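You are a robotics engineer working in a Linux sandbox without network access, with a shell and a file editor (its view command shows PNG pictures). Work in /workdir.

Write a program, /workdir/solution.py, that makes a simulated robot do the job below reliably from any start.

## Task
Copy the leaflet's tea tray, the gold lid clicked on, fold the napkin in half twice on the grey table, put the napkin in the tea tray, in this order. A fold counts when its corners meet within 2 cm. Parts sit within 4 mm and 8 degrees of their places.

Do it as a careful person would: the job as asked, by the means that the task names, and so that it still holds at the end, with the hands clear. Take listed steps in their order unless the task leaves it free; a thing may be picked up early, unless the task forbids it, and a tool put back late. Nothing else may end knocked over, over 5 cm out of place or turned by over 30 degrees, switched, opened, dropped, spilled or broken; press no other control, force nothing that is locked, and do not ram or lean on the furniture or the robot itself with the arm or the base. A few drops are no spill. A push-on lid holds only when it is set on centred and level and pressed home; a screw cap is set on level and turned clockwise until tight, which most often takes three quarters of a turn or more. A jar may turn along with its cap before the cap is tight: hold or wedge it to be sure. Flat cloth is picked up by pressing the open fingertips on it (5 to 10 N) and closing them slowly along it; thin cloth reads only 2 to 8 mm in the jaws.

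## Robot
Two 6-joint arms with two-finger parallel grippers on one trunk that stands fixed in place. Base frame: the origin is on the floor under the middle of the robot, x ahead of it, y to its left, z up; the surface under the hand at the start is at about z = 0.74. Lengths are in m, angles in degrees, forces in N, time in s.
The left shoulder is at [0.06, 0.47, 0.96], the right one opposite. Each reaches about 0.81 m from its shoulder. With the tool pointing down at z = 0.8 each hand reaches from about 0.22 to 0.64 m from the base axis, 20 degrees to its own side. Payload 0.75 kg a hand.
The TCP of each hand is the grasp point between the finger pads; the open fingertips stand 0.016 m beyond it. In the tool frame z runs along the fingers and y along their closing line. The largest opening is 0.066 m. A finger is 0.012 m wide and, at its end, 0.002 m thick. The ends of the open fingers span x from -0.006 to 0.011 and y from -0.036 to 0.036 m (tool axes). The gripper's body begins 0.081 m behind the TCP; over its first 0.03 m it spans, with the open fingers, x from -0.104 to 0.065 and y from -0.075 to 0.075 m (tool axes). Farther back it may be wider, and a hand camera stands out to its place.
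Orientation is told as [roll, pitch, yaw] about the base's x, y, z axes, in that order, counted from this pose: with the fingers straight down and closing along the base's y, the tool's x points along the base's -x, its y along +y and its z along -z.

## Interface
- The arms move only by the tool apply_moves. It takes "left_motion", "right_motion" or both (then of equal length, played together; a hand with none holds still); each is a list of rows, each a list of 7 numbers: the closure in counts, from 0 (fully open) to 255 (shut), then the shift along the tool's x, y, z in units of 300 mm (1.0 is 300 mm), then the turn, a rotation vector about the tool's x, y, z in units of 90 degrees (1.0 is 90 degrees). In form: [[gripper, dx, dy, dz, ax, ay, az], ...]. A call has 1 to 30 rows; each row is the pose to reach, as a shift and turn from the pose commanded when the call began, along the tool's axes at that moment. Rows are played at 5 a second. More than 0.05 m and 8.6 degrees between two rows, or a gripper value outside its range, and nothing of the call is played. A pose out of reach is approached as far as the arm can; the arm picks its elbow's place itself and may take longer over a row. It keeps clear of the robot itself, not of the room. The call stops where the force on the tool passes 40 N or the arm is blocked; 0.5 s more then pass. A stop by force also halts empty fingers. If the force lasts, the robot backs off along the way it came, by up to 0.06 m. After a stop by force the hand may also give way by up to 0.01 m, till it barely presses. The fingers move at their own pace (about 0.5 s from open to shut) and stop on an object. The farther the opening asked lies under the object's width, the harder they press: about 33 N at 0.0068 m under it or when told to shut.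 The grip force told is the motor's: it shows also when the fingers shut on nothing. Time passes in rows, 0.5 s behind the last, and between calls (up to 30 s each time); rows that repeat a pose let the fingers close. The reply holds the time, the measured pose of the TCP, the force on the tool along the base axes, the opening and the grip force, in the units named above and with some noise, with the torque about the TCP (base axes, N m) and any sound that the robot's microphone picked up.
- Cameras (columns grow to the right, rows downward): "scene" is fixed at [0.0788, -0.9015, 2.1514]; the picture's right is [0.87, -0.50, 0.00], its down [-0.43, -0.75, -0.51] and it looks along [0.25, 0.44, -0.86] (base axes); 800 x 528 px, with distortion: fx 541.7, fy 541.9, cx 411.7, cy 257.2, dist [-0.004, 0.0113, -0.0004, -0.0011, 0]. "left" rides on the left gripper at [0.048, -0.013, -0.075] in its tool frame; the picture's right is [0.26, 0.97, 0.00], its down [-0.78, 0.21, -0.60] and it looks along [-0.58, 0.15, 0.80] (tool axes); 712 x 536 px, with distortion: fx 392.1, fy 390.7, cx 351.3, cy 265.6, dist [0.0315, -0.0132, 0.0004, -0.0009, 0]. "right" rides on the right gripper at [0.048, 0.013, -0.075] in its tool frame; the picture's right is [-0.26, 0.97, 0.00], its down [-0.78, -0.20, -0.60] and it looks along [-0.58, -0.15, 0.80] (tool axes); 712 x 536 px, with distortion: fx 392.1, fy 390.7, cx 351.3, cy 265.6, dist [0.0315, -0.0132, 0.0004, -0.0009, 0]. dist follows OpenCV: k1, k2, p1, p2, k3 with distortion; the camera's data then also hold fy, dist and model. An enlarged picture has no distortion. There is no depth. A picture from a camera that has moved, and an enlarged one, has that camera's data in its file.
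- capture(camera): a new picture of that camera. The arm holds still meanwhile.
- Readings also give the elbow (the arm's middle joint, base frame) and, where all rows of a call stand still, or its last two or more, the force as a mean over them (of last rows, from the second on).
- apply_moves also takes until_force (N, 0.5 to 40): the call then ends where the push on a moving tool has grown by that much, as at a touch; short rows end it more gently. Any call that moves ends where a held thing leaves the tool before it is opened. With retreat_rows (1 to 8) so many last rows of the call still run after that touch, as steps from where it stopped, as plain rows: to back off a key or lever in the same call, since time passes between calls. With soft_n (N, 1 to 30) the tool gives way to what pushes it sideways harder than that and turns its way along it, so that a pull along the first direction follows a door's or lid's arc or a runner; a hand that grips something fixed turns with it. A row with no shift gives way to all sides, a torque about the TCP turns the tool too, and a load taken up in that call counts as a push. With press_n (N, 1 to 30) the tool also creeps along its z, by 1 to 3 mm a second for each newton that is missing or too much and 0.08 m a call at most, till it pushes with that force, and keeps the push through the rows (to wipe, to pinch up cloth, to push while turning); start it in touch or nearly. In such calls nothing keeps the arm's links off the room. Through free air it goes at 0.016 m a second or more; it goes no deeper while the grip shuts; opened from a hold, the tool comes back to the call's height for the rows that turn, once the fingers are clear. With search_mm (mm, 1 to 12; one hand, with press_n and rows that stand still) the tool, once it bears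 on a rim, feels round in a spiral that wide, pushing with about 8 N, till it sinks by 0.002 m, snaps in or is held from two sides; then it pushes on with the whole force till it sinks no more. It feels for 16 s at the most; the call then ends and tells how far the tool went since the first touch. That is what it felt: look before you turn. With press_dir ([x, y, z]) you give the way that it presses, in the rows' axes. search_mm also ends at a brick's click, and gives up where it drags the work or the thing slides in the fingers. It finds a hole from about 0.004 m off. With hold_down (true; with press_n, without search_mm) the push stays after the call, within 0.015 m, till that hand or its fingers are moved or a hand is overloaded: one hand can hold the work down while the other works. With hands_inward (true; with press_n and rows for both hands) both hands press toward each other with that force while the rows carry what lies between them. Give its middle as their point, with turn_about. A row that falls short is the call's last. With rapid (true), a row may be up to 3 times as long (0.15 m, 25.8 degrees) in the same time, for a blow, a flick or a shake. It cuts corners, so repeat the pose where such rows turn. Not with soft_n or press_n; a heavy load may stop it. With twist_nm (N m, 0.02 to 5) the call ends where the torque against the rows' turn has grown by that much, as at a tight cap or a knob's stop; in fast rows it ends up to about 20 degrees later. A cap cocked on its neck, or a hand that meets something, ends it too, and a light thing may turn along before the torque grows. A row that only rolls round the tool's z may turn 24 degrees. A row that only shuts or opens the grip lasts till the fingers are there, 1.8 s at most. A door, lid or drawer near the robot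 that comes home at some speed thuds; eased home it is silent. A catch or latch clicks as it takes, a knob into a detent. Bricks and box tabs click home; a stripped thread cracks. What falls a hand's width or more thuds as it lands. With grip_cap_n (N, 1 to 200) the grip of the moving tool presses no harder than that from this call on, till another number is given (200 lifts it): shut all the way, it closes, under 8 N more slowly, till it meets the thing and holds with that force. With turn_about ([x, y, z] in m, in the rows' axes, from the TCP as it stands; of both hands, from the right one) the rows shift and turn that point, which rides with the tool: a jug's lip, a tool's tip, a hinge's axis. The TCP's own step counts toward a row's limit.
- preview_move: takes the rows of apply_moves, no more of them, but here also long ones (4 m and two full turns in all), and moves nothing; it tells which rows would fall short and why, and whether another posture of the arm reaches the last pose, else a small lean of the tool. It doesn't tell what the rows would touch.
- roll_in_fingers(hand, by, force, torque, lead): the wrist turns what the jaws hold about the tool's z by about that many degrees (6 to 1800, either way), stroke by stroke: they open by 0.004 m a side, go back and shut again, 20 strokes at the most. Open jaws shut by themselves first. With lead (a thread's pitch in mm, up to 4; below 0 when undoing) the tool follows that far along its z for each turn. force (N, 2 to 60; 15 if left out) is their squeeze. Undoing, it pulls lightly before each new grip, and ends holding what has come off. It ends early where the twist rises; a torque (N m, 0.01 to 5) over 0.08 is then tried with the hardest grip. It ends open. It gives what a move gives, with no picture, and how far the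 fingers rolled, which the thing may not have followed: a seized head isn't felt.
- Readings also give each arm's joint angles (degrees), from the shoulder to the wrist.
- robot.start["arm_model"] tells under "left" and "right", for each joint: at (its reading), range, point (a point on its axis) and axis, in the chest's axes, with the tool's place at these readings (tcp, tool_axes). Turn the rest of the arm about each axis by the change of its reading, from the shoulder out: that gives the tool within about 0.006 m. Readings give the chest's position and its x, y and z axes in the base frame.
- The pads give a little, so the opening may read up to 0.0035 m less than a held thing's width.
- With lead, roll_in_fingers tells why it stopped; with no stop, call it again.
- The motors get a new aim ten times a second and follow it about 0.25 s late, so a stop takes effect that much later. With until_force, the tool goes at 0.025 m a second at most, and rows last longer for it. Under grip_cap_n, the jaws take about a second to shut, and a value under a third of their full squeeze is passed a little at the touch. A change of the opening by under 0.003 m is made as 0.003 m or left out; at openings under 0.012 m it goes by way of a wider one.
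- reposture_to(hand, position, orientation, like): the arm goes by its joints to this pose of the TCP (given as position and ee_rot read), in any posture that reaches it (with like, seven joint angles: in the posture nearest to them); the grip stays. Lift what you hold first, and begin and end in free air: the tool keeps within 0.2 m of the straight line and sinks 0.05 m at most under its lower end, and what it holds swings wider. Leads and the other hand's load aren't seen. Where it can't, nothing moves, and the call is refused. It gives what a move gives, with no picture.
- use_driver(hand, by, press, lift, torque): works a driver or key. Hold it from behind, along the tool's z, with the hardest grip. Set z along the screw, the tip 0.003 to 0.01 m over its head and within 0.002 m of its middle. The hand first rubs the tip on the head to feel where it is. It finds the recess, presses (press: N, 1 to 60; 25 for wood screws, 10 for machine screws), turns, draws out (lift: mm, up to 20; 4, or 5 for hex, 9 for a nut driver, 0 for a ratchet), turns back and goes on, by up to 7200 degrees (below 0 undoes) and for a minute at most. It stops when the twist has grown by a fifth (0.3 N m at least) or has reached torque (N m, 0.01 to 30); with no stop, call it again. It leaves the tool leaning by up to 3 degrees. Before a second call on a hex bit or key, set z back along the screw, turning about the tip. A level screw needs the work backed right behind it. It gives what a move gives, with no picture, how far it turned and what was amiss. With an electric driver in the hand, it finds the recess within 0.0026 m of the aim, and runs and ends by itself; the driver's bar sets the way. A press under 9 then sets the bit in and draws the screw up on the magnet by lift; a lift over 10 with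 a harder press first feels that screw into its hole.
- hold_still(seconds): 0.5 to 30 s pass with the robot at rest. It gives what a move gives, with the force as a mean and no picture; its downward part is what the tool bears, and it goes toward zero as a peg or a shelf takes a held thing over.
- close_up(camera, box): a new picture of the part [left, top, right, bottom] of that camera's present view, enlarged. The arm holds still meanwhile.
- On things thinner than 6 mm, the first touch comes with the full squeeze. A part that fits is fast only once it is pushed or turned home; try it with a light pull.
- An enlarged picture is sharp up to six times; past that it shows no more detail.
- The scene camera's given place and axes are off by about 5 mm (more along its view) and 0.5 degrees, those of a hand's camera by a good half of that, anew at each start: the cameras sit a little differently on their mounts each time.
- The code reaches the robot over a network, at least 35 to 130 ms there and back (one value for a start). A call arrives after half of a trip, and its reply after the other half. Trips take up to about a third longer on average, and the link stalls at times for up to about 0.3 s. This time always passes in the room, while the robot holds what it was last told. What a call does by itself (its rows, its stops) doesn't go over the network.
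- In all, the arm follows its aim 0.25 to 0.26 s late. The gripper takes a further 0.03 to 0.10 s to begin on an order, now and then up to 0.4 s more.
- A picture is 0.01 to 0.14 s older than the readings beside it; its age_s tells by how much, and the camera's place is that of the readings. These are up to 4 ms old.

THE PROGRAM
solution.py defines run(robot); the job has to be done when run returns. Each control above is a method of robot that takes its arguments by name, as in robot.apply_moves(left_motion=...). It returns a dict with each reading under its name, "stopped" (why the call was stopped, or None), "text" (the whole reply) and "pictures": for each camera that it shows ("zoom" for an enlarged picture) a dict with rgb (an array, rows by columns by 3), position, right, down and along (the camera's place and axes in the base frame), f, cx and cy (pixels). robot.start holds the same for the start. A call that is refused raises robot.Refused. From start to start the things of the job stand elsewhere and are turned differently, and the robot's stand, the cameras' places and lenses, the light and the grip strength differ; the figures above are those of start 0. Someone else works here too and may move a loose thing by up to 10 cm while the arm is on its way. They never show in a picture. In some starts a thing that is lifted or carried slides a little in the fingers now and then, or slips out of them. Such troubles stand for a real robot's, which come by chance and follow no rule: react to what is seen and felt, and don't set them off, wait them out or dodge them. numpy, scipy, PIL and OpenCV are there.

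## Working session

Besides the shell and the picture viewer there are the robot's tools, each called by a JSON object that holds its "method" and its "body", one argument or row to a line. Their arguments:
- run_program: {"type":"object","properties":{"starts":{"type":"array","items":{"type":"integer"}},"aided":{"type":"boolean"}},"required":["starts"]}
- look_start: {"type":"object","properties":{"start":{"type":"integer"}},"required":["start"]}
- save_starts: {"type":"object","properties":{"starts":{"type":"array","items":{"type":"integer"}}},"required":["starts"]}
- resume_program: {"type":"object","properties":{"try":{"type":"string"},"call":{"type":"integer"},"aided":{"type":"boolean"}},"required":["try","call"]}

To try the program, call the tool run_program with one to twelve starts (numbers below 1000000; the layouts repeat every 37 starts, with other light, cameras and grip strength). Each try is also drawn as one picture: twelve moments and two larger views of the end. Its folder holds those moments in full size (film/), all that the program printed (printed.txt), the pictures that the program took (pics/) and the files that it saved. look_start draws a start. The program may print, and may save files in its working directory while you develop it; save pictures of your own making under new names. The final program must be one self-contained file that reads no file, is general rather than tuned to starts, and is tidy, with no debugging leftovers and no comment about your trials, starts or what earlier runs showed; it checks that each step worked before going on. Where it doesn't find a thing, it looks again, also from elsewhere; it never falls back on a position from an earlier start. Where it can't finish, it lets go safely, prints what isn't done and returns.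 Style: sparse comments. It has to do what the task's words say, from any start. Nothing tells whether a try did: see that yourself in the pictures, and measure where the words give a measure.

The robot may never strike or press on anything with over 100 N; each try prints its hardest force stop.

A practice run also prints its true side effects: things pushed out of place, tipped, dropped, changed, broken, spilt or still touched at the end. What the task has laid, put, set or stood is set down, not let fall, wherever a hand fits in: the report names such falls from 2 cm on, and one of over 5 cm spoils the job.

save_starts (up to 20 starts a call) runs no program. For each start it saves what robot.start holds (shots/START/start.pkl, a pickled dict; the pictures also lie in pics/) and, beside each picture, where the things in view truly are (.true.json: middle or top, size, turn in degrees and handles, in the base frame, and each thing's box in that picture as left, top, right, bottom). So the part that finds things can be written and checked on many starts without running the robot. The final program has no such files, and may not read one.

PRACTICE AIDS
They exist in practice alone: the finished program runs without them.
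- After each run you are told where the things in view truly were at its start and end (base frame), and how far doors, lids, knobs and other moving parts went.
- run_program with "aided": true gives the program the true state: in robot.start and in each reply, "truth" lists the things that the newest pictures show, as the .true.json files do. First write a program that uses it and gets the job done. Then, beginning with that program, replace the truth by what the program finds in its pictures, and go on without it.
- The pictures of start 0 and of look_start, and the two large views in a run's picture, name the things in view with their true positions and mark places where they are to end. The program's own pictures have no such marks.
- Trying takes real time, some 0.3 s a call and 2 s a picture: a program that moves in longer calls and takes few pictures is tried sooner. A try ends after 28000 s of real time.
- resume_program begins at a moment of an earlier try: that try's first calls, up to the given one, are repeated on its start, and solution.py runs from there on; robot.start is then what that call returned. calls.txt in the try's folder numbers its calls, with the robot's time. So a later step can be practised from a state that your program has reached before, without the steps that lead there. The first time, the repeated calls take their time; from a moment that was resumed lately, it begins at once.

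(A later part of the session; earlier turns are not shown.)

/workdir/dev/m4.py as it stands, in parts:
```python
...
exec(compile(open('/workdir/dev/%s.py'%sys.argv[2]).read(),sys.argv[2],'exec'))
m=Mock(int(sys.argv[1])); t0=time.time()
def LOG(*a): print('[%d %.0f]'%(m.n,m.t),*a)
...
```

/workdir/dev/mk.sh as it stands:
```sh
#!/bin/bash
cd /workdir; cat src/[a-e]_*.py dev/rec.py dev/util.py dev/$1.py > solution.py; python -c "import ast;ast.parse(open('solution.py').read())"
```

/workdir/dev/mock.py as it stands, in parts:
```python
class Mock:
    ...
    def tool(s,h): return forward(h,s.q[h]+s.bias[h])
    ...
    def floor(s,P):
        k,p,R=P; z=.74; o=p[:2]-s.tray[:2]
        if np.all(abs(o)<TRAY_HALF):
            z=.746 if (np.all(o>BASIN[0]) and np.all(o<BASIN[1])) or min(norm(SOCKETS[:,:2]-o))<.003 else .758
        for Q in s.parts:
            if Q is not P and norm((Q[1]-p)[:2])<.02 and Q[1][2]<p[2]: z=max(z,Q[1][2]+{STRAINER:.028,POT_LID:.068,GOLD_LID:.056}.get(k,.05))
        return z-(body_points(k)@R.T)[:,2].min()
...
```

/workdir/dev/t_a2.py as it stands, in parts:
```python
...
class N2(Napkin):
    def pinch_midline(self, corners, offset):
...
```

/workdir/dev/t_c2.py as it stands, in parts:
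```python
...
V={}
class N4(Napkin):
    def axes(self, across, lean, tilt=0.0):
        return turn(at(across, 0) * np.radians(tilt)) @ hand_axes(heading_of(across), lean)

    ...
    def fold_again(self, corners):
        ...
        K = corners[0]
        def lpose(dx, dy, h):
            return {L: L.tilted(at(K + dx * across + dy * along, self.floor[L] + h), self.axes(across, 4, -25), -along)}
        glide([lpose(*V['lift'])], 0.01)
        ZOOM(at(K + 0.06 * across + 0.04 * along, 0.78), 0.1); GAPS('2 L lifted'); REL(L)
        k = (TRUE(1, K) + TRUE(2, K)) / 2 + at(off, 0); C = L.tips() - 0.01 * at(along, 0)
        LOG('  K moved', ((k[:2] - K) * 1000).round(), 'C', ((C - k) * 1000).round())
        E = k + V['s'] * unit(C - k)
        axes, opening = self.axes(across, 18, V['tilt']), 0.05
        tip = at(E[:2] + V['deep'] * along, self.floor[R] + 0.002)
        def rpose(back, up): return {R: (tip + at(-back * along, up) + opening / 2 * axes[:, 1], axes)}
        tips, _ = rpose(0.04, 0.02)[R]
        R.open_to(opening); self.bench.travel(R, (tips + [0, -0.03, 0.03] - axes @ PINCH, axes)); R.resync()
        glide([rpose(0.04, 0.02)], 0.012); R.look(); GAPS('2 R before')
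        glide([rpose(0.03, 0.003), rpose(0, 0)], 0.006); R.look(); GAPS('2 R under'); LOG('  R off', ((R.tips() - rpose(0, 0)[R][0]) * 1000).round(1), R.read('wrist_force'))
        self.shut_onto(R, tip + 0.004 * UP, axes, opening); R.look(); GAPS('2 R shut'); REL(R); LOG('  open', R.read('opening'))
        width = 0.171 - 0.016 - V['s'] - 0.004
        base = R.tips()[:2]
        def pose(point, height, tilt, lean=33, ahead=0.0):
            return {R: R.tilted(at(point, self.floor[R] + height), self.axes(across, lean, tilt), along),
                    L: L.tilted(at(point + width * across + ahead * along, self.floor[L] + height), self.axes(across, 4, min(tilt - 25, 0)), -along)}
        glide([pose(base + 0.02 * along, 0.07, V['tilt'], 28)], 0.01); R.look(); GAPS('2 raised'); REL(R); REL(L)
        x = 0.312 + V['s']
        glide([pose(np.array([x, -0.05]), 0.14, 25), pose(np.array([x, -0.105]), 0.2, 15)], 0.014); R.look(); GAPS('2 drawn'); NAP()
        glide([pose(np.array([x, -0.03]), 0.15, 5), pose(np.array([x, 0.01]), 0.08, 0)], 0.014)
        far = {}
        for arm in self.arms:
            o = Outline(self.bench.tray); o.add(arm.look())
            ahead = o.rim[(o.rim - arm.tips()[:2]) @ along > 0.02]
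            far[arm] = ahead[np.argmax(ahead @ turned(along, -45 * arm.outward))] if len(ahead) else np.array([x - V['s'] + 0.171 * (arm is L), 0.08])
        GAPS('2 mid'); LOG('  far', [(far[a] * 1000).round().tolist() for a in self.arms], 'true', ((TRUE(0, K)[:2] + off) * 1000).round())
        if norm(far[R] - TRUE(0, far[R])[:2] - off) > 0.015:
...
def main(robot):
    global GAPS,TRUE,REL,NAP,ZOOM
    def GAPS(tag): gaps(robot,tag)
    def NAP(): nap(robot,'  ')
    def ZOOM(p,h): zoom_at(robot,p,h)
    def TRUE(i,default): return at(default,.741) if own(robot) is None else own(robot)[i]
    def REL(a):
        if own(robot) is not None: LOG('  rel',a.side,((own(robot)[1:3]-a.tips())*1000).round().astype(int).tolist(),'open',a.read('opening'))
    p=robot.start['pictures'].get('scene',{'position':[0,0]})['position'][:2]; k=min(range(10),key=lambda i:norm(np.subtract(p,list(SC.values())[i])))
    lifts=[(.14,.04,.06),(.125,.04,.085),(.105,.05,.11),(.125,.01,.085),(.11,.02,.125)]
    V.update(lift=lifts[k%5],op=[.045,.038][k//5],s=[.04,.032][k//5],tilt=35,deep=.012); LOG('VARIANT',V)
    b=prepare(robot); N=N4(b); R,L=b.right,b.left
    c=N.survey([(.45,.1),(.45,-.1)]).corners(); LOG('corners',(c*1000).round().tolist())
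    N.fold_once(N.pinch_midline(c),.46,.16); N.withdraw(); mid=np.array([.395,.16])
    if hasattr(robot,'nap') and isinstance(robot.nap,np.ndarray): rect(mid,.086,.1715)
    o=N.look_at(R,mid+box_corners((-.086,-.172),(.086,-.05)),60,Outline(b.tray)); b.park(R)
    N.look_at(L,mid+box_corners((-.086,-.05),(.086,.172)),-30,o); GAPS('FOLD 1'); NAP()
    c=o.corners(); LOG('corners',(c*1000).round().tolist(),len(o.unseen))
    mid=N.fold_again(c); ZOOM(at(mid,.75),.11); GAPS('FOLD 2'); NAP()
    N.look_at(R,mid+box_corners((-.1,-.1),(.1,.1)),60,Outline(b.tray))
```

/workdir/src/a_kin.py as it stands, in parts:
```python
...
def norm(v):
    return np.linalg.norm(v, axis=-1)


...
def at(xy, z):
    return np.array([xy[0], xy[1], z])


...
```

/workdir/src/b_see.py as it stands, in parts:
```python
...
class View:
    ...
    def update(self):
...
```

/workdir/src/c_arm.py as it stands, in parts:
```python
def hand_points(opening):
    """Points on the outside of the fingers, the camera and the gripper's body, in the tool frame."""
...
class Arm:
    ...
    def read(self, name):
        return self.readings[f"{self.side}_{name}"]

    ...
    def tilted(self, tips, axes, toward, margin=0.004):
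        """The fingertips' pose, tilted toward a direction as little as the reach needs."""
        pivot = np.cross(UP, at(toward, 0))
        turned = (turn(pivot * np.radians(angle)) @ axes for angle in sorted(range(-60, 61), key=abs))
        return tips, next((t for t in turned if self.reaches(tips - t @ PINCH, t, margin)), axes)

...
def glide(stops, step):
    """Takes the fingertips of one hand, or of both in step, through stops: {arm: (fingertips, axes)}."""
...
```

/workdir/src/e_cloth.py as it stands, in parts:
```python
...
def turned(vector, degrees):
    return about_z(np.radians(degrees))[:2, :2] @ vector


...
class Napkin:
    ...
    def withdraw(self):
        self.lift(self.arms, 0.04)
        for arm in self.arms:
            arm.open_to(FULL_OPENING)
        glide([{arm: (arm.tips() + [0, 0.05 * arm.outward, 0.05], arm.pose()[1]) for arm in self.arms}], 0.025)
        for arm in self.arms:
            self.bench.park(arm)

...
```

```bash
cd /workdir; python - <<'E'
s=open('dev/m4.py').read()
if 'HANDGAP' not in s:
    s=s.replace("main(m)\n","""def _box(x,y,z,d=.008): return np.stack(np.meshgrid(*[np.linspace(a,b,2+int((b-a)/d)) for a,b in(x,y,z)]),-1).reshape(-1,3)
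_body=np.vstack([_box((-.028,.028),(-.075,.075),(-.111,-.075)),_box((-.104,-.02),(-.022,.022),(-.16,-.1)),_box((.03,.065),(-.025,.025),(-.09,-.06)),_box((-.03,.03),(-.035,.035),(-.21,-.11))])
from scipy.spatial import cKDTree
_go=m.go; low=[1,0]
def go2(h,pose):
    _go(h,pose); P=[]
    for k in('left','right'):
        t=m.tool(k); P.append(t[0]+np.vstack([_body,hand_points(m.op[k])[:108]])@t[1].T)
    d=cKDTree(P[0]).query(P[1])[0].min() if norm(P[0].mean(0)-P[1].mean(0))<.35 else 1
    if d<.02 and (m.n!=low[1] or d<low[0]-.003): print('HANDGAP',m.n,round(d*1000)); low[:]=d,m.n
    if np.degrees(m.q[h][4])<14: print('Q5',h,m.n,np.degrees(m.q[h]).round())
m.go=go2
main(m)
""")
    open('dev/m4.py','w').write(s)
s=open('dev/t_c2.py').read()
s=s.replace("axes, opening = self.axes(across, 18, V['tilt']), 0.05","into = turned(along, V['hd']); axes, opening = self.axes(turned(across, V['hd']), V['lean'], V['tilt']), 0.05")
s=s.replace("tip = at(E[:2] + V['deep'] * along, self.floor[R] + 0.002)","tip = at(E[:2] + V['deep'] * into, self.floor[R] + 0.002)")
s=s.replace("at(-back * along, up)","at(-back * into, up)")
s=s.replace("0.07, V['tilt'], 28)]","0.07, 10, 33)]")
s=s.replace("0.14, 25), pose(np.array([x, -0.105]), 0.2, 15)]","0.14, 10), pose(np.array([x, -0.105]), 0.2, 10)]")
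s=s.replace("min(tilt - 25, 0)","min(tilt - 10, 0)")
s=s.replace("""lifts=[(.14,.04,.06),(.125,.04,.085),(.105,.05,.11),(.125,.01,.085),(.11,.02,.125)]
    V.update(lift=lifts[k%5],op=[.045,.038][k//5],s=[.04,.032][k//5],tilt=35,deep=.012)""","""lifts=[(.135,.05,.06),(.12,.05,.085),(.1,.06,.105),(.12,.02,.1),(.085,.085,.105)]
    k=int(os.environ.get('K',k))
    V.update(lift=lifts[k%5],op=[.045,.038][k//5],s=.04,hd=[0,25][k//5],lean=[24,14][k//5],tilt=[15,8][k//5],deep=.012)""")
s="import os\n"+s if not s.startswith('import os') else s
open('dev/t_c2.py','w').write(s)
E
for k in 2 4 8; do echo K=$k; K=$k python dev/m4.py 49 t_c2 2>&1 | tail -42 | cut -c1-150; done
```

```text
K=2
[0 0] VARIANT {'lift': (0.1, 0.06, 0.105), 'op': 0.045, 's': 0.04, 'hd': 0, 'lean': 24, 'tilt': 15, 'deep': 0.012}
[13 21] left sees tray 0.84 446
[23 35] corners [[284.0, -74.0], [622.0, -82.0], [624.0, 260.0], [284.0, 268.0]]
[26 41]   corners left [[-2.0, 0.0], [0.0, -2.0]]
[28 45]   corners right [[-2.0, -2.0], [-2.0, 0.0]]
[36 64] PINCH 1 [(0.002, np.float64(0.7387)), (0.002, np.float64(0.7389))]
[50 118] FOLD 1 [[379.0, 195.0, 1056.0], [417.0, -331.0, 935.0]] [-14, 0]
[50 118] corners [[308.0, -10.0], [478.0, -10.0], [480.0, 332.0], [310.0, 332.0]] 0
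[50 118]   off [0. 0.]
[52 121]   edge [-0.  -2.6]
[58 129] 2 L pinched [[454.0, 42.0, 740.0], [417.0, -331.0, 935.0]] [8, 0]
[58 129]   open 0.002
[60 133] 2 L lifted [[408.0, 49.0, 844.0], [417.0, -331.0, 935.0]] [4, 0]
[60 133]   K moved [0. 0.] C [100.  49. 103.]
[63 138] 2 R before [[408.0, 49.0, 844.0], [334.0, -1.0, 767.0]] [4, 24]
[65 141] 2 R under [[408.0, 49.0, 844.0], [335.0, 39.0, 749.0]] [4, 24]
[65 141]   R off [-0.  -0.1  1.2] [0, 0, 0]
[67 144] 2 R shut [[408.0, 49.0, 844.0], [335.0, 15.0, 745.0]] [4, 24]
[67 144]   open 0.002
HANDGAP 68 18
HANDGAP 68 15
HANDGAP 68 8
[69 148] 2 raised [[446.0, 34.0, 809.0], [335.0, 35.0, 809.0]] [4, 33]
HANDGAP 70 19
[71 156] 2 drawn [[463.0, -106.0, 939.0], [352.0, -105.0, 939.0]] [4, 33]
[74 163] 2 mid [[463.0, 9.0, 819.0], [352.0, 10.0, 819.0]] [4, 33]
[74 163]   far [[478.0, 158.0], [400.0, 154.0]] true [308. -10.]
[76 173] 2 laid [[551.0, 124.0, 751.0], [440.0, 132.0, 751.0]] [4, 33]
[76 173]   tips [-0. -0.] [[0, 0, 0], [0, 0, 0]]
[78 174] 2 opened [[551.0, 124.0, 751.0], [440.0, 132.0, 751.0]] [4, 33]
[80 180] 2 free [[551.0, 149.0, 799.0], [440.0, 157.0, 799.0]] [4, 33]
[84 193] FOLD 2 [[417.0, 331.0, 935.0], [417.0, -331.0, 935.0]] [0, 0]
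real 10.55945611000061 sim 196.80000000000007 calls 86
K=4
[0 0] VARIANT {'lift': (0.085, 0.085, 0.105), 'op': 0.045, 's': 0.04, 'hd': 0, 'lean': 24, 'tilt': 15, 'deep': 0.012}
[13 21] left sees tray 0.84 446
[23 35] corners [[284.0, -74.0], [622.0, -82.0], [624.0, 260.0], [284.0, 268.0]]
[26 41]   corners left [[-2.0, 0.0], [0.0, -2.0]]
[28 45]   corners right [[-2.0, -2.0], [-2.0, 0.0]]
[36 64] PINCH 1 [(0.002, np.float64(0.7387)), (0.002, np.float64(0.7389))]
[50 118] FOLD 1 [[379.0, 195.0, 1056.0], [417.0, -331.0, 935.0]] [-14, 0]
[50 118] corners [[308.0, -10.0], [478.0, -10.0], [480.0, 332.0], [310.0, 332.0]] 0
[50 118]   off [0. 0.]
[52 121]   edge [-0.  -2.6]
[58 129] 2 L pinched [[454.0, 42.0, 740.0], [417.0, -331.0, 935.0]] [8, 0]
[58 129]   open 0.002
[60 133] 2 L lifted [[393.0, 75.0, 844.0], [417.0, -331.0, 935.0]] [4, 0]
[60 133]   K moved [0. 0.] C [ 85.  75. 103.]
[63 138] 2 R before [[393.0, 75.0, 844.0], [330.0, 6.0, 767.0]] [4, 24]
[65 141] 2 R under [[393.0, 75.0, 844.0], [331.0, 46.0, 748.0]] [4, 24]
[65 141]   R off [-0.  -0.1  1.2] [0, 0, 0]
[67 144] 2 R shut [[393.0, 75.0, 844.0], [330.0, 21.0, 745.0]] [4, 24]
[67 144]   open 0.002
HANDGAP 68 16
HANDGAP 68 13
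HANDGAP 68 8
[69 149] 2 raised [[442.0, 41.0, 809.0], [331.0, 41.0, 809.0]] [4, 33]
HANDGAP 70 19
[71 157] 2 drawn [[463.0, -106.0, 939.0], [352.0, -105.0, 939.0]] [4, 33]
[74 164] 2 mid [[463.0, 9.0, 819.0], [352.0, 10.0, 819.0]] [4, 33]
[74 164]   far [[478.0, 158.0], [400.0, 154.0]] true [308. -10.]
[76 173] 2 laid [[551.0, 124.0, 751.0], [440.0, 132.0, 751.0]] [4, 33]
[76 173]   tips [-0. -0.] [[0, 0, 0], [0, 0, 0]]
[78 175] 2 opened [[551.0, 124.0, 751.0], [440.0, 132.0, 751.0]] [4, 33]
[80 181] 2 free [[551.0, 149.0, 799.0], [440.0, 157.0, 799.0]] [4, 33]
[84 194] FOLD 2 [[417.0, 331.0, 935.0], [417.0, -331.0, 935.0]] [0, 0]
real 10.517059803009033 sim 197.40000000000003 calls 86
K=8
[0 0] VARIANT {'lift': (0.12, 0.02, 0.1), 'op': 0.038, 's': 0.04, 'hd': 25, 'lean': 14, 'tilt': 8, 'deep': 0.012}
[13 21] left sees tray 0.84 446
[23 35] corners [[284.0, -74.0], [622.0, -82.0], [624.0, 260.0], [284.0, 268.0]]
[26 41]   corners left [[-2.0, 0.0], [0.0, -2.0]]
[28 45]   corners right [[-2.0, -2.0], [-2.0, 0.0]]
[36 64] PINCH 1 [(0.002, np.float64(0.7387)), (0.002, np.float64(0.7389))]
[50 118] FOLD 1 [[379.0, 195.0, 1056.0], [417.0, -331.0, 935.0]] [-14, 0]
[50 118] corners [[308.0, -10.0], [478.0, -10.0], [480.0, 332.0], [310.0, 332.0]] 0
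[50 118]   off [0. 0.]
[52 121]   edge [-0.  -2.6]
[58 128] 2 L pinched [[454.0, 35.0, 740.0], [417.0, -331.0, 935.0]] [8, 0]
[58 128]   open 0.002
[60 133] 2 L lifted [[428.0, 9.0, 839.0], [417.0, -331.0, 935.0]] [4, 0]
[60 133]   K moved [0. 0.] C [120.   9.  98.]
HANDGAP 61 14
HANDGAP 61 3
HANDGAP 62 2
[63 138] 2 R before [[428.0, 9.0, 839.0], [340.0, -10.0, 764.0]] [4, 9]
HANDGAP 64 1
[65 141] 2 R under [[428.0, 9.0, 839.0], [324.0, 26.0, 745.0]] [4, 9]
[65 141]   R off [ 0.  -0.1  0.3] [0, 0, 0]
HANDGAP 66 1
[67 143] 2 R shut [[428.0, 9.0, 839.0], [334.0, 3.0, 745.0]] [4, 9]
[67 143]   open 0.002
HANDGAP 68 1
[69 149] 2 raised [[445.0, 23.0, 809.0], [334.0, 23.0, 809.0]] [4, 33]
HANDGAP 70 19
[71 156] 2 drawn [[463.0, -106.0, 939.0], [352.0, -105.0, 939.0]] [4, 33]
[74 164] 2 mid [[463.0, 9.0, 819.0], [352.0, 10.0, 819.0]] [4, 33]
[74 164]   far [[478.0, 158.0], [400.0, 154.0]] true [308. -10.]
[76 173] 2 laid [[551.0, 124.0, 751.0], [440.0, 132.0, 751.0]] [4, 33]
[76 173]   tips [-0. -0.] [[0, 0, 0], [0, 0, 0]]
[78 175] 2 opened [[551.0, 124.0, 751.0], [440.0, 132.0, 751.0]] [4, 33]
[80 181] 2 free [[551.0, 149.0, 799.0], [440.0, 157.0, 799.0]] [4, 33]
[84 193] FOLD 2 [[417.0, 331.0, 935.0], [417.0, -331.0, 935.0]] [0, 0]
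real 10.065253257751465 sim 197.20000000000007 calls 86
```

```bash
cd /workdir; python - <<'E'
s=open('dev/t_c2.py').read()
s=s.replace("""lifts=[(.135,.05,.06),(.12,.05,.085),(.1,.06,.105),(.12,.02,.1),(.085,.085,.105)]""","""lifts=[(.135,.05,.06),(.12,.05,.085),(.105,.06,.1),(.13,.02,.085),(.1,.09,.08)]""")
s=s.replace("hd=[0,25][k//5],lean=[24,14][k//5],tilt=[15,8][k//5],deep=.012","hd=[0,15][k//5],lean=[26,26][k//5],tilt=[15,4][k//5],deep=[.012,.01,.006,.014,.002][k%5]")
s=s.replace("N.pinch_midline(c),.46,.16); N.withdraw(); mid=np.array([.395,.16])","N.pinch_midline(c),.445,.16); N.withdraw(); mid=np.array([.38,.16])")
s=s.replace("x = 0.312 + V['s']","x = 0.297 + V['s']")
s=s.replace("self.axes(across, 4, -25)","self.axes(across, 0, -28)").replace("self.axes(across, 4, min(tilt - 10, 0))","self.axes(across, 0, min(tilt - 10, 0))").replace("lean=33, ahead","lean=35, ahead").replace("0.07, 10, 33)]","0.07, 10)]")
open('dev/t_c2.py','w').write(s)
E
for k in 2 3 8 9; do echo K=$k; K=$k python dev/m4.py 49 t_c2 2>&1 | tail -42 | grep -E "HANDGAP|Q5|MOCK|DRAWN|Error|real" | cut -c1-150; done; dev/mk.sh t_c2
```

```text
K=2
HANDGAP 68 17
HANDGAP 68 12
real 12.979385614395142 sim 197.00000000000009 calls 86
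K=3
HANDGAP 64 16
HANDGAP 64 12
HANDGAP 66 16
HANDGAP 68 20
HANDGAP 68 16
HANDGAP 68 12
real 14.566285610198975 sim 196.60000000000008 calls 86
K=8
HANDGAP 62 18
HANDGAP 62 15
HANDGAP 64 10
HANDGAP 64 6
HANDGAP 64 2
HANDGAP 66 2
HANDGAP 68 2
real 13.468833446502686 sim 196.40000000000006 calls 86
K=9
HANDGAP 68 15
HANDGAP 68 6
HANDGAP 68 2
real 11.325004577636719 sim 197.00000000000006 calls 86
```

```bash
cd /workdir; python - <<'E'
s=open('dev/t_c2.py').read()
s=s.replace("hd=[0,15][k//5]","hd=[0,5][k//5]")
s=s.replace("glide([pose(base + 0.02 * along, 0.07, 10)], 0.01)","""first = pose(base + 0.005 * along, 0.04, 10); first[L] = L.tilted(at(base + 0.1 * across + 0.035 * along, self.floor[L] + 0.075), self.axes(across, 0, -22), -along)
        glide([first, pose(base + 0.02 * along, 0.08, 10)], 0.01)""")
s=s.replace("import os\n","").replace("    k=int(os.environ.get('K',k))\n","    k=KK if 'KK' in globals() else k\n")
open('dev/t_c2.py','w').write(s)
s=open('dev/m4.py').read()
s=s.replace("m=Mock(int","import os\nif 'K' in os.environ: KK=int(os.environ['K'])\nm=Mock(int",1); open('dev/m4.py','w').write(s)
E
for k in 3 8 9; do echo K=$k; K=$k python dev/m4.py 49 t_c2 2>&1 | tail -42 | grep -E "HANDGAP|Q5|MOCK|DRAWN|Error|real" | cut -c1-150; done; dev/mk.sh t_c2
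```

```text
K=3
HANDGAP 64 16
HANDGAP 64 12
HANDGAP 66 16
HANDGAP 68 17
real 11.686879634857178 sim 197.40000000000003 calls 86
K=8
HANDGAP 62 20
HANDGAP 64 15
HANDGAP 64 12
HANDGAP 64 8
HANDGAP 64 4
HANDGAP 64 1
HANDGAP 66 2
HANDGAP 68 8
HANDGAP 68 3
real 11.062655687332153 sim 197.20000000000002 calls 86
K=9
HANDGAP 68 18
HANDGAP 68 10
HANDGAP 68 3
real 11.254724979400635 sim 198.20000000000005 calls 86
```

```bash
cd /workdir; sed -i 's/hd=\[0,5\]\[k\/\/5\],lean=\[26,26\]\[k\/\/5\],tilt=\[15,4\]\[k\/\/5\]/hd=0,lean=[26,33][k\/\/5],tilt=[15,8][k\/\/5]/' dev/t_c2.py; for k in 8 9; do echo K=$k; K=$k python dev/m4.py 49 t_c2 2>&1 | tail -42 | grep -E "HANDGAP|Q5|MOCK|DRAWN|Error|real" | cut -c1-150; done; dev/mk.sh t_c2; grep -n "hd=" solution.py
```

```text
K=8
HANDGAP 64 19
HANDGAP 64 15
HANDGAP 64 11
HANDGAP 66 9
real 14.468239307403564 sim 197.20000000000002 calls 86
K=9
real 15.30374526977539 sim 198.20000000000005 calls 86
1764:    V.update(lift=lifts[k%5],op=[.045,.038][k//5],s=.04,hd=0,lean=[26,33][k//5],tilt=[15,8][k//5],deep=[.012,.01,.006,.014,.002][k%5]); LOG('VARIANT',V)
```

{"method": "run_program", "body": {
  "starts": [12,49,86,123,160,197,234,271,308,345],
  "aided": true
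}}

```text
start 12: the program ran to its end; ended at 182 s after 93 calls; force stops 0; side effects: none; picture: runs/035_start12/film.png
truly, at the start (base frame, m): small tea cup middle [0.302, 0.528, 0.767], turned -171.0 degrees; small tea cup middle [0.642, 0.343, 0.767], turned 64.0 degrees; honey pot middle [0.728, 0.306, 0.777], turned -121.0 degrees; honey pot lid middle [0.284, 0.393, 0.754], turned 155.0 degrees; tea caddy middle [0.428, 0.483, 0.773], turned 168.0 degrees; tea strainer middle [0.464, 0.576, 0.754], turned -94.0 degrees; caddy lid middle [0.5, 0.399, 0.748], turned -68.0 degrees; napkin middle [0.458, 0.088, 0.74], its own corners [[0.283, 0.267, 0.741], [0.283, -0.077, 0.741], [0.624, -0.084, 0.741], [0.625, 0.26, 0.741]], 100% lying open; grey table top [0.585, 0.06, 0.74], turned -90.0 degrees; tea tray top [0.396, -0.285, 0.746], turned -90.0 degrees; tea tray middle [0.44, -0.285, 0.749], turned -90.0 degrees
truly, at the end (base frame, m): small tea cup middle [0.302, 0.528, 0.767], turned -171.0 degrees; small tea cup middle [0.642, 0.343, 0.767], turned 64.0 degrees; honey pot middle [0.728, 0.306, 0.777], turned -121.0 degrees; honey pot lid middle [0.284, 0.393, 0.754], turned 155.0 degrees; tea caddy middle [0.428, 0.483, 0.773], turned 168.0 degrees; tea strainer middle [0.464, 0.576, 0.754], turned -94.0 degrees; caddy lid middle [0.5, 0.399, 0.748], turned -68.0 degrees; napkin middle [0.41, 0.013, 0.748], its own corners [[0.326, 0.08, 0.741], [0.354, 0.072, 0.763], [0.331, 0.048, 0.775], [0.336, 0.087, 0.741]], 25% lying open; grey table top [0.585, 0.06, 0.74], turned -90.0 degrees; tea tray top [0.396, -0.285, 0.746], turned -90.0 degrees; tea tray middle [0.44, -0.285, 0.749], turned -90.0 degrees; tea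 tray leaflet middle [0.783, -0.22, 0.873], turned -79.0 degrees

start 49: the program ran to its end; ended at 184 s after 95 calls; force stops 0; side effects: none; picture: runs/035_start49/film.png
truly, at the start (base frame, m): small tea cup middle [0.302, 0.528, 0.767], turned -171.0 degrees; small tea cup middle [0.642, 0.343, 0.767], turned 64.0 degrees; honey pot middle [0.728, 0.306, 0.777], turned -121.0 degrees; honey pot lid middle [0.284, 0.393, 0.754], turned 155.0 degrees; tea caddy middle [0.428, 0.483, 0.773], turned 168.0 degrees; tea strainer middle [0.464, 0.576, 0.754], turned -94.0 degrees; caddy lid middle [0.5, 0.399, 0.748], turned -68.0 degrees; napkin middle [0.458, 0.088, 0.74], its own corners [[0.283, 0.267, 0.741], [0.283, -0.077, 0.741], [0.624, -0.084, 0.741], [0.625, 0.26, 0.741]], 100% lying open; grey table top [0.585, 0.06, 0.74], turned -90.0 degrees; tea tray top [0.396, -0.285, 0.746], turned -90.0 degrees; tea tray middle [0.44, -0.285, 0.749], turned -90.0 degrees
truly, at the end (base frame, m): small tea cup middle [0.302, 0.528, 0.767], turned -171.0 degrees; small tea cup middle [0.642, 0.343, 0.767], turned 64.0 degrees; honey pot middle [0.728, 0.306, 0.777], turned -121.0 degrees; honey pot lid middle [0.284, 0.393, 0.754], turned 155.0 degrees; tea caddy middle [0.428, 0.483, 0.773], turned 168.0 degrees; tea strainer middle [0.464, 0.576, 0.754], turned -94.0 degrees; caddy lid middle [0.5, 0.399, 0.748], turned -68.0 degrees; napkin middle [0.422, 0.017, 0.75], its own corners [[0.341, 0.083, 0.742], [0.413, -0.024, 0.748], [0.441, 0.004, 0.743], [0.343, 0.073, 0.741]], 22% lying open; grey table top [0.585, 0.06, 0.74], turned -90.0 degrees; tea tray top [0.396, -0.285, 0.746], turned -90.0 degrees; tea tray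 middle [0.44, -0.285, 0.749], turned -90.0 degrees; tea tray leaflet middle [0.783, -0.22, 0.873], turned -79.0 degrees

start 86: the program ran to its end; ended at 177 s after 94 calls; force stops 0; side effects: none; picture: runs/035_start86/film.png
truly, at the start (base frame, m): small tea cup middle [0.302, 0.528, 0.767], turned -171.0 degrees; small tea cup middle [0.642, 0.343, 0.767], turned 64.0 degrees; honey pot middle [0.728, 0.306, 0.777], turned -121.0 degrees; honey pot lid middle [0.284, 0.393, 0.754], turned 155.0 degrees; tea caddy middle [0.428, 0.484, 0.773], turned 168.0 degrees; tea strainer middle [0.464, 0.576, 0.754], turned -94.0 degrees; caddy lid middle [0.5, 0.4, 0.748], turned -68.0 degrees; napkin middle [0.458, 0.088, 0.74], its own corners [[0.283, 0.267, 0.741], [0.283, -0.076, 0.741], [0.624, -0.083, 0.741], [0.624, 0.26, 0.741]], 100% lying open; grey table top [0.585, 0.06, 0.74], turned -90.0 degrees; tea tray top [0.397, -0.285, 0.746], turned -90.0 degrees; tea tray middle [0.44, -0.285, 0.749], turned -90.0 degrees
truly, at the end (base frame, m): small tea cup middle [0.302, 0.528, 0.767], turned -171.0 degrees; small tea cup middle [0.642, 0.343, 0.767], turned 64.0 degrees; honey pot middle [0.728, 0.306, 0.777], turned -121.0 degrees; honey pot lid middle [0.284, 0.393, 0.754], turned 155.0 degrees; tea caddy middle [0.428, 0.484, 0.773], turned 168.0 degrees; tea strainer middle [0.464, 0.576, 0.754], turned -94.0 degrees; caddy lid middle [0.5, 0.4, 0.748], turned -68.0 degrees; napkin middle [0.427, -0.005, 0.749], its own corners [[0.342, 0.071, 0.742], [0.388, -0.01, 0.758], [0.389, 0.098, 0.741], [0.345, 0.068, 0.741]], 24% lying open; grey table top [0.585, 0.06, 0.74], turned -90.0 degrees; tea tray top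 [0.397, -0.285, 0.746], turned -90.0 degrees; tea tray middle [0.44, -0.285, 0.749], turned -90.0 degrees

start 123: the program ran to its end; ended at 183 s after 95 calls; force stops 0; side effects: none; picture: runs/035_start123/film.png
truly, at the start (base frame, m): small tea cup middle [0.302, 0.528, 0.767], turned -171.0 degrees; small tea cup middle [0.642, 0.343, 0.767], turned 64.0 degrees; honey pot middle [0.728, 0.306, 0.777], turned -121.0 degrees; honey pot lid middle [0.284, 0.393, 0.754], turned 155.0 degrees; tea caddy middle [0.428, 0.483, 0.773], turned 168.0 degrees; tea strainer middle [0.464, 0.576, 0.754], turned -94.0 degrees; caddy lid middle [0.5, 0.399, 0.748], turned -68.0 degrees; napkin middle [0.458, 0.088, 0.74], its own corners [[0.283, 0.267, 0.741], [0.283, -0.077, 0.741], [0.624, -0.084, 0.741], [0.625, 0.26, 0.741]], 100% lying open; grey table top [0.585, 0.06, 0.74], turned -90.0 degrees; tea tray top [0.396, -0.285, 0.746], turned -90.0 degrees; tea tray middle [0.44, -0.285, 0.749], turned -90.0 degrees
truly, at the end (base frame, m): small tea cup middle [0.302, 0.528, 0.767], turned -171.0 degrees; small tea cup middle [0.642, 0.343, 0.767], turned 64.0 degrees; honey pot middle [0.728, 0.306, 0.777], turned -121.0 degrees; honey pot lid middle [0.284, 0.393, 0.754], turned 155.0 degrees; tea caddy middle [0.428, 0.483, 0.773], turned 168.0 degrees; tea strainer middle [0.464, 0.576, 0.754], turned -94.0 degrees; caddy lid middle [0.5, 0.399, 0.748], turned -68.0 degrees; napkin middle [0.437, 0.019, 0.747], its own corners [[0.347, 0.096, 0.741], [0.438, -0.021, 0.749], [0.447, -0.027, 0.753], [0.352, 0.09, 0.741]], 22% lying open; grey table top [0.585, 0.06, 0.74], turned -90.0 degrees; tea tray top [0.396,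 -0.285, 0.746], turned -90.0 degrees; tea tray middle [0.44, -0.285, 0.749], turned -90.0 degrees; tea tray leaflet middle [0.783, -0.22, 0.873], turned -79.0 degrees

start 160: the program ran to its end; ended at 175 s after 92 calls; force stops 0; side effects: none; picture: runs/035_start160/film.png
truly, at the start (base frame, m): small tea cup middle [0.302, 0.528, 0.767], turned -171.0 degrees; small tea cup middle [0.642, 0.343, 0.767], turned 64.0 degrees; honey pot middle [0.728, 0.306, 0.777], turned -121.0 degrees; honey pot lid middle [0.284, 0.393, 0.754], turned 155.0 degrees; tea caddy middle [0.428, 0.484, 0.773], turned 168.0 degrees; tea strainer middle [0.464, 0.576, 0.754], turned -94.0 degrees; caddy lid middle [0.5, 0.4, 0.748], turned -68.0 degrees; napkin middle [0.458, 0.088, 0.74], its own corners [[0.283, 0.267, 0.741], [0.283, -0.076, 0.741], [0.624, -0.083, 0.741], [0.624, 0.26, 0.741]], 100% lying open; grey table top [0.585, 0.06, 0.74], turned -90.0 degrees; tea tray top [0.397, -0.285, 0.746], turned -90.0 degrees; tea tray middle [0.44, -0.285, 0.749], turned -90.0 degrees
truly, at the end (base frame, m): small tea cup middle [0.302, 0.528, 0.767], turned -171.0 degrees; small tea cup middle [0.642, 0.343, 0.767], turned 64.0 degrees; honey pot middle [0.728, 0.306, 0.777], turned -121.0 degrees; honey pot lid middle [0.284, 0.393, 0.754], turned 155.0 degrees; tea caddy middle [0.428, 0.484, 0.773], turned 168.0 degrees; tea strainer middle [0.464, 0.576, 0.754], turned -94.0 degrees; caddy lid middle [0.5, 0.4, 0.748], turned -68.0 degrees; napkin middle [0.433, 0.006, 0.748], its own corners [[0.339, 0.079, 0.741], [0.433, -0.027, 0.747], [0.44, -0.056, 0.763], [0.346, 0.075, 0.741]], 24% lying open; grey table top [0.585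, 0.06, 0.74], turned -90.0 degrees; tea tray top [0.397, -0.285, 0.746], turned -90.0 degrees; tea tray middle [0.44, -0.285, 0.749], turned -90.0 degrees; tea tray leaflet middle [0.783, -0.22, 0.873], turned -79.0 degrees

start 197: the program ran to its end; ended at 176 s after 94 calls; force stops 0; side effects: none; picture: runs/035_start197/film.png
truly, at the start (base frame, m): small tea cup middle [0.302, 0.528, 0.767], turned -171.0 degrees; small tea cup middle [0.642, 0.343, 0.767], turned 64.0 degrees; honey pot middle [0.728, 0.306, 0.777], turned -121.0 degrees; honey pot lid middle [0.284, 0.393, 0.754], turned 155.0 degrees; tea caddy middle [0.428, 0.484, 0.773], turned 168.0 degrees; tea strainer middle [0.464, 0.576, 0.754], turned -94.0 degrees; caddy lid middle [0.5, 0.4, 0.748], turned -68.0 degrees; napkin middle [0.458, 0.088, 0.74], its own corners [[0.283, 0.267, 0.741], [0.283, -0.076, 0.741], [0.624, -0.083, 0.741], [0.624, 0.26, 0.741]], 100% lying open; grey table top [0.585, 0.06, 0.74], turned -90.0 degrees; tea tray top [0.397, -0.285, 0.746], turned -90.0 degrees; tea tray middle [0.44, -0.285, 0.749], turned -90.0 degrees
truly, at the end (base frame, m): small tea cup middle [0.302, 0.528, 0.767], turned -171.0 degrees; small tea cup middle [0.642, 0.343, 0.767], turned 64.0 degrees; honey pot middle [0.728, 0.306, 0.777], turned -121.0 degrees; honey pot lid middle [0.284, 0.393, 0.754], turned 155.0 degrees; tea caddy middle [0.428, 0.484, 0.773], turned 168.0 degrees; tea strainer middle [0.464, 0.576, 0.754], turned -94.0 degrees; caddy lid middle [0.5, 0.4, 0.748], turned -68.0 degrees; napkin middle [0.407, 0.016, 0.747], its own corners [[0.325, 0.081, 0.742], [0.35, 0.053, 0.754], [0.326, 0.037, 0.744], [0.331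, 0.086, 0.741]], 24% lying open; grey table top [0.585, 0.06, 0.74], turned -90.0 degrees; tea tray top [0.397, -0.285, 0.746], turned -90.0 degrees; tea tray middle [0.44, -0.285, 0.749], turned -90.0 degrees

start 234: the program ran to its end; ended at 169 s after 93 calls; force stops 0; side effects: none; picture: runs/035_start234/film.png
truly, at the start (base frame, m): small tea cup middle [0.302, 0.528, 0.767], turned -171.0 degrees; small tea cup middle [0.642, 0.343, 0.767], turned 64.0 degrees; honey pot middle [0.728, 0.306, 0.777], turned -121.0 degrees; honey pot lid middle [0.284, 0.393, 0.754], turned 155.0 degrees; tea caddy middle [0.428, 0.483, 0.773], turned 168.0 degrees; tea strainer middle [0.464, 0.576, 0.754], turned -94.0 degrees; caddy lid middle [0.5, 0.399, 0.748], turned -68.0 degrees; napkin middle [0.458, 0.088, 0.74], its own corners [[0.283, 0.267, 0.741], [0.283, -0.077, 0.741], [0.624, -0.084, 0.741], [0.625, 0.26, 0.741]], 100% lying open; grey table top [0.585, 0.06, 0.74], turned -90.0 degrees; tea tray top [0.396, -0.285, 0.746], turned -90.0 degrees; tea tray middle [0.44, -0.285, 0.749], turned -90.0 degrees
truly, at the end (base frame, m): small tea cup middle [0.302, 0.528, 0.767], turned -171.0 degrees; small tea cup middle [0.642, 0.343, 0.767], turned 64.0 degrees; honey pot middle [0.728, 0.306, 0.777], turned -121.0 degrees; honey pot lid middle [0.284, 0.393, 0.754], turned 155.0 degrees; tea caddy middle [0.428, 0.483, 0.773], turned 168.0 degrees; tea strainer middle [0.464, 0.576, 0.754], turned -94.0 degrees; caddy lid middle [0.5, 0.399, 0.748], turned -68.0 degrees; napkin middle [0.401, 0.015, 0.747], its own corners [[0.313, 0.058, 0.742], [0.398, 0.067, 0.744], [0.314, -0.012, 0.745], [0.322, 0.076,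 0.741]], 24% lying open; grey table top [0.585, 0.06, 0.74], turned -90.0 degrees; tea tray middle [0.44, -0.285, 0.749], turned -90.0 degrees

start 271: the program ran to its end; ended at 173 s after 95 calls; force stops 0; side effects: none; picture: runs/035_start271/film.png
truly, at the start (base frame, m): small tea cup middle [0.302, 0.528, 0.767], turned -171.0 degrees; small tea cup middle [0.642, 0.343, 0.767], turned 64.0 degrees; honey pot middle [0.728, 0.306, 0.777], turned -121.0 degrees; honey pot lid middle [0.284, 0.393, 0.754], turned 155.0 degrees; tea caddy middle [0.428, 0.483, 0.773], turned 168.0 degrees; tea strainer middle [0.464, 0.576, 0.754], turned -94.0 degrees; caddy lid middle [0.5, 0.399, 0.748], turned -68.0 degrees; napkin middle [0.458, 0.088, 0.74], its own corners [[0.283, 0.267, 0.741], [0.283, -0.077, 0.741], [0.624, -0.084, 0.741], [0.625, 0.26, 0.741]], 100% lying open; grey table top [0.585, 0.06, 0.74], turned -90.0 degrees; tea tray top [0.396, -0.285, 0.746], turned -90.0 degrees; tea tray middle [0.44, -0.285, 0.749], turned -90.0 degrees
truly, at the end (base frame, m): small tea cup middle [0.302, 0.528, 0.767], turned -171.0 degrees; small tea cup middle [0.642, 0.343, 0.767], turned 64.0 degrees; honey pot middle [0.728, 0.306, 0.777], turned -121.0 degrees; honey pot lid middle [0.284, 0.393, 0.754], turned 155.0 degrees; tea caddy middle [0.428, 0.483, 0.773], turned 168.0 degrees; tea strainer middle [0.464, 0.576, 0.754], turned -94.0 degrees; caddy lid middle [0.5, 0.399, 0.748], turned -68.0 degrees; napkin middle [0.395, 0.013, 0.749], its own corners [[0.307, 0.069, 0.741], [0.377, 0.046, 0.742], [0.302, 0.033, 0.741], [0.31, 0.075, 0.741]], 22% lying open; grey table top [0.585, 0.06, 0.74], turned -90.0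 degrees; tea tray top [0.396, -0.285, 0.746], turned -90.0 degrees; tea tray middle [0.44, -0.285, 0.749], turned -90.0 degrees

start 308: the program ran to its end; ended at 179 s after 95 calls; force stops 0; side effects: none; picture: runs/035_start308/film.png
truly, at the start (base frame, m): small tea cup middle [0.302, 0.528, 0.767], turned -171.0 degrees; small tea cup middle [0.642, 0.343, 0.767], turned 64.0 degrees; honey pot middle [0.728, 0.306, 0.777], turned -121.0 degrees; tea caddy middle [0.428, 0.483, 0.773], turned 168.0 degrees; tea strainer middle [0.464, 0.576, 0.754], turned -94.0 degrees; caddy lid middle [0.5, 0.399, 0.748], turned -68.0 degrees; napkin middle [0.458, 0.088, 0.74], its own corners [[0.283, 0.267, 0.741], [0.283, -0.077, 0.741], [0.624, -0.084, 0.741], [0.625, 0.26, 0.741]], 100% lying open; grey table top [0.585, 0.06, 0.74], turned -90.0 degrees; tea tray top [0.396, -0.285, 0.746], turned -90.0 degrees
truly, at the end (base frame, m): small tea cup middle [0.302, 0.528, 0.767], turned -171.0 degrees; small tea cup middle [0.642, 0.343, 0.767], turned 64.0 degrees; honey pot middle [0.728, 0.306, 0.777], turned -121.0 degrees; tea caddy middle [0.428, 0.483, 0.773], turned 168.0 degrees; tea strainer middle [0.464, 0.576, 0.754], turned -94.0 degrees; caddy lid middle [0.5, 0.399, 0.748], turned -68.0 degrees; napkin middle [0.414, 0.02, 0.748], its own corners [[0.328, 0.075, 0.742], [0.374, 0.088, 0.743], [0.329, 0.081, 0.744], [0.336, 0.089, 0.741]], 24% lying open; grey table top [0.585, 0.06, 0.74], turned -90.0 degrees; tea tray top [0.396, -0.285, 0.746], turned -90.0 degrees; tea tray middle [0.44, -0.285, 0.749], turned -90.0 degrees

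start 345: the program ran to its end; ended at 204 s after 100 calls; force stops 0; side effects: none; picture: runs/035_start345/film.png
truly, at the start (base frame, m): small tea cup middle [0.302, 0.528, 0.767], turned -171.0 degrees; small tea cup middle [0.642, 0.343, 0.767], turned 64.0 degrees; honey pot middle [0.728, 0.306, 0.777], turned -121.0 degrees; honey pot lid middle [0.284, 0.393, 0.754], turned 155.0 degrees; tea caddy middle [0.428, 0.483, 0.773], turned 168.0 degrees; tea strainer middle [0.464, 0.576, 0.754], turned -94.0 degrees; caddy lid middle [0.5, 0.399, 0.748], turned -68.0 degrees; napkin middle [0.458, 0.088, 0.74], its own corners [[0.283, 0.267, 0.741], [0.283, -0.077, 0.741], [0.624, -0.084, 0.741], [0.625, 0.26, 0.741]], 100% lying open; grey table top [0.585, 0.06, 0.74], turned -90.0 degrees; tea tray top [0.396, -0.285, 0.746], turned -90.0 degrees
truly, at the end (base frame, m): small tea cup middle [0.302, 0.528, 0.767], turned -171.0 degrees; small tea cup middle [0.642, 0.343, 0.767], turned 64.0 degrees; honey pot middle [0.728, 0.306, 0.777], turned -121.0 degrees; honey pot lid middle [0.284, 0.393, 0.754], turned 155.0 degrees; tea caddy middle [0.428, 0.483, 0.773], turned 168.0 degrees; tea strainer middle [0.464, 0.576, 0.754], turned -94.0 degrees; caddy lid middle [0.5, 0.399, 0.748], turned -68.0 degrees; napkin middle [0.426, 0.003, 0.748], its own corners [[0.341, 0.081, 0.742], [0.377, 0.054, 0.743], [0.364, 0.094, 0.741], [0.345, 0.073, 0.741]], 26% lying open; grey table top [0.585, 0.06, 0.74], turned -90.0 degrees; tea tray top [0.396, -0.285, 0.746], turned -90.0 degrees; tea tray middle [0.44, -0.285, 0.749], turned -90.0 degrees; tea tray leaflet middle [0.783, -0.22, 0.873], turned -79.0 degrees
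```

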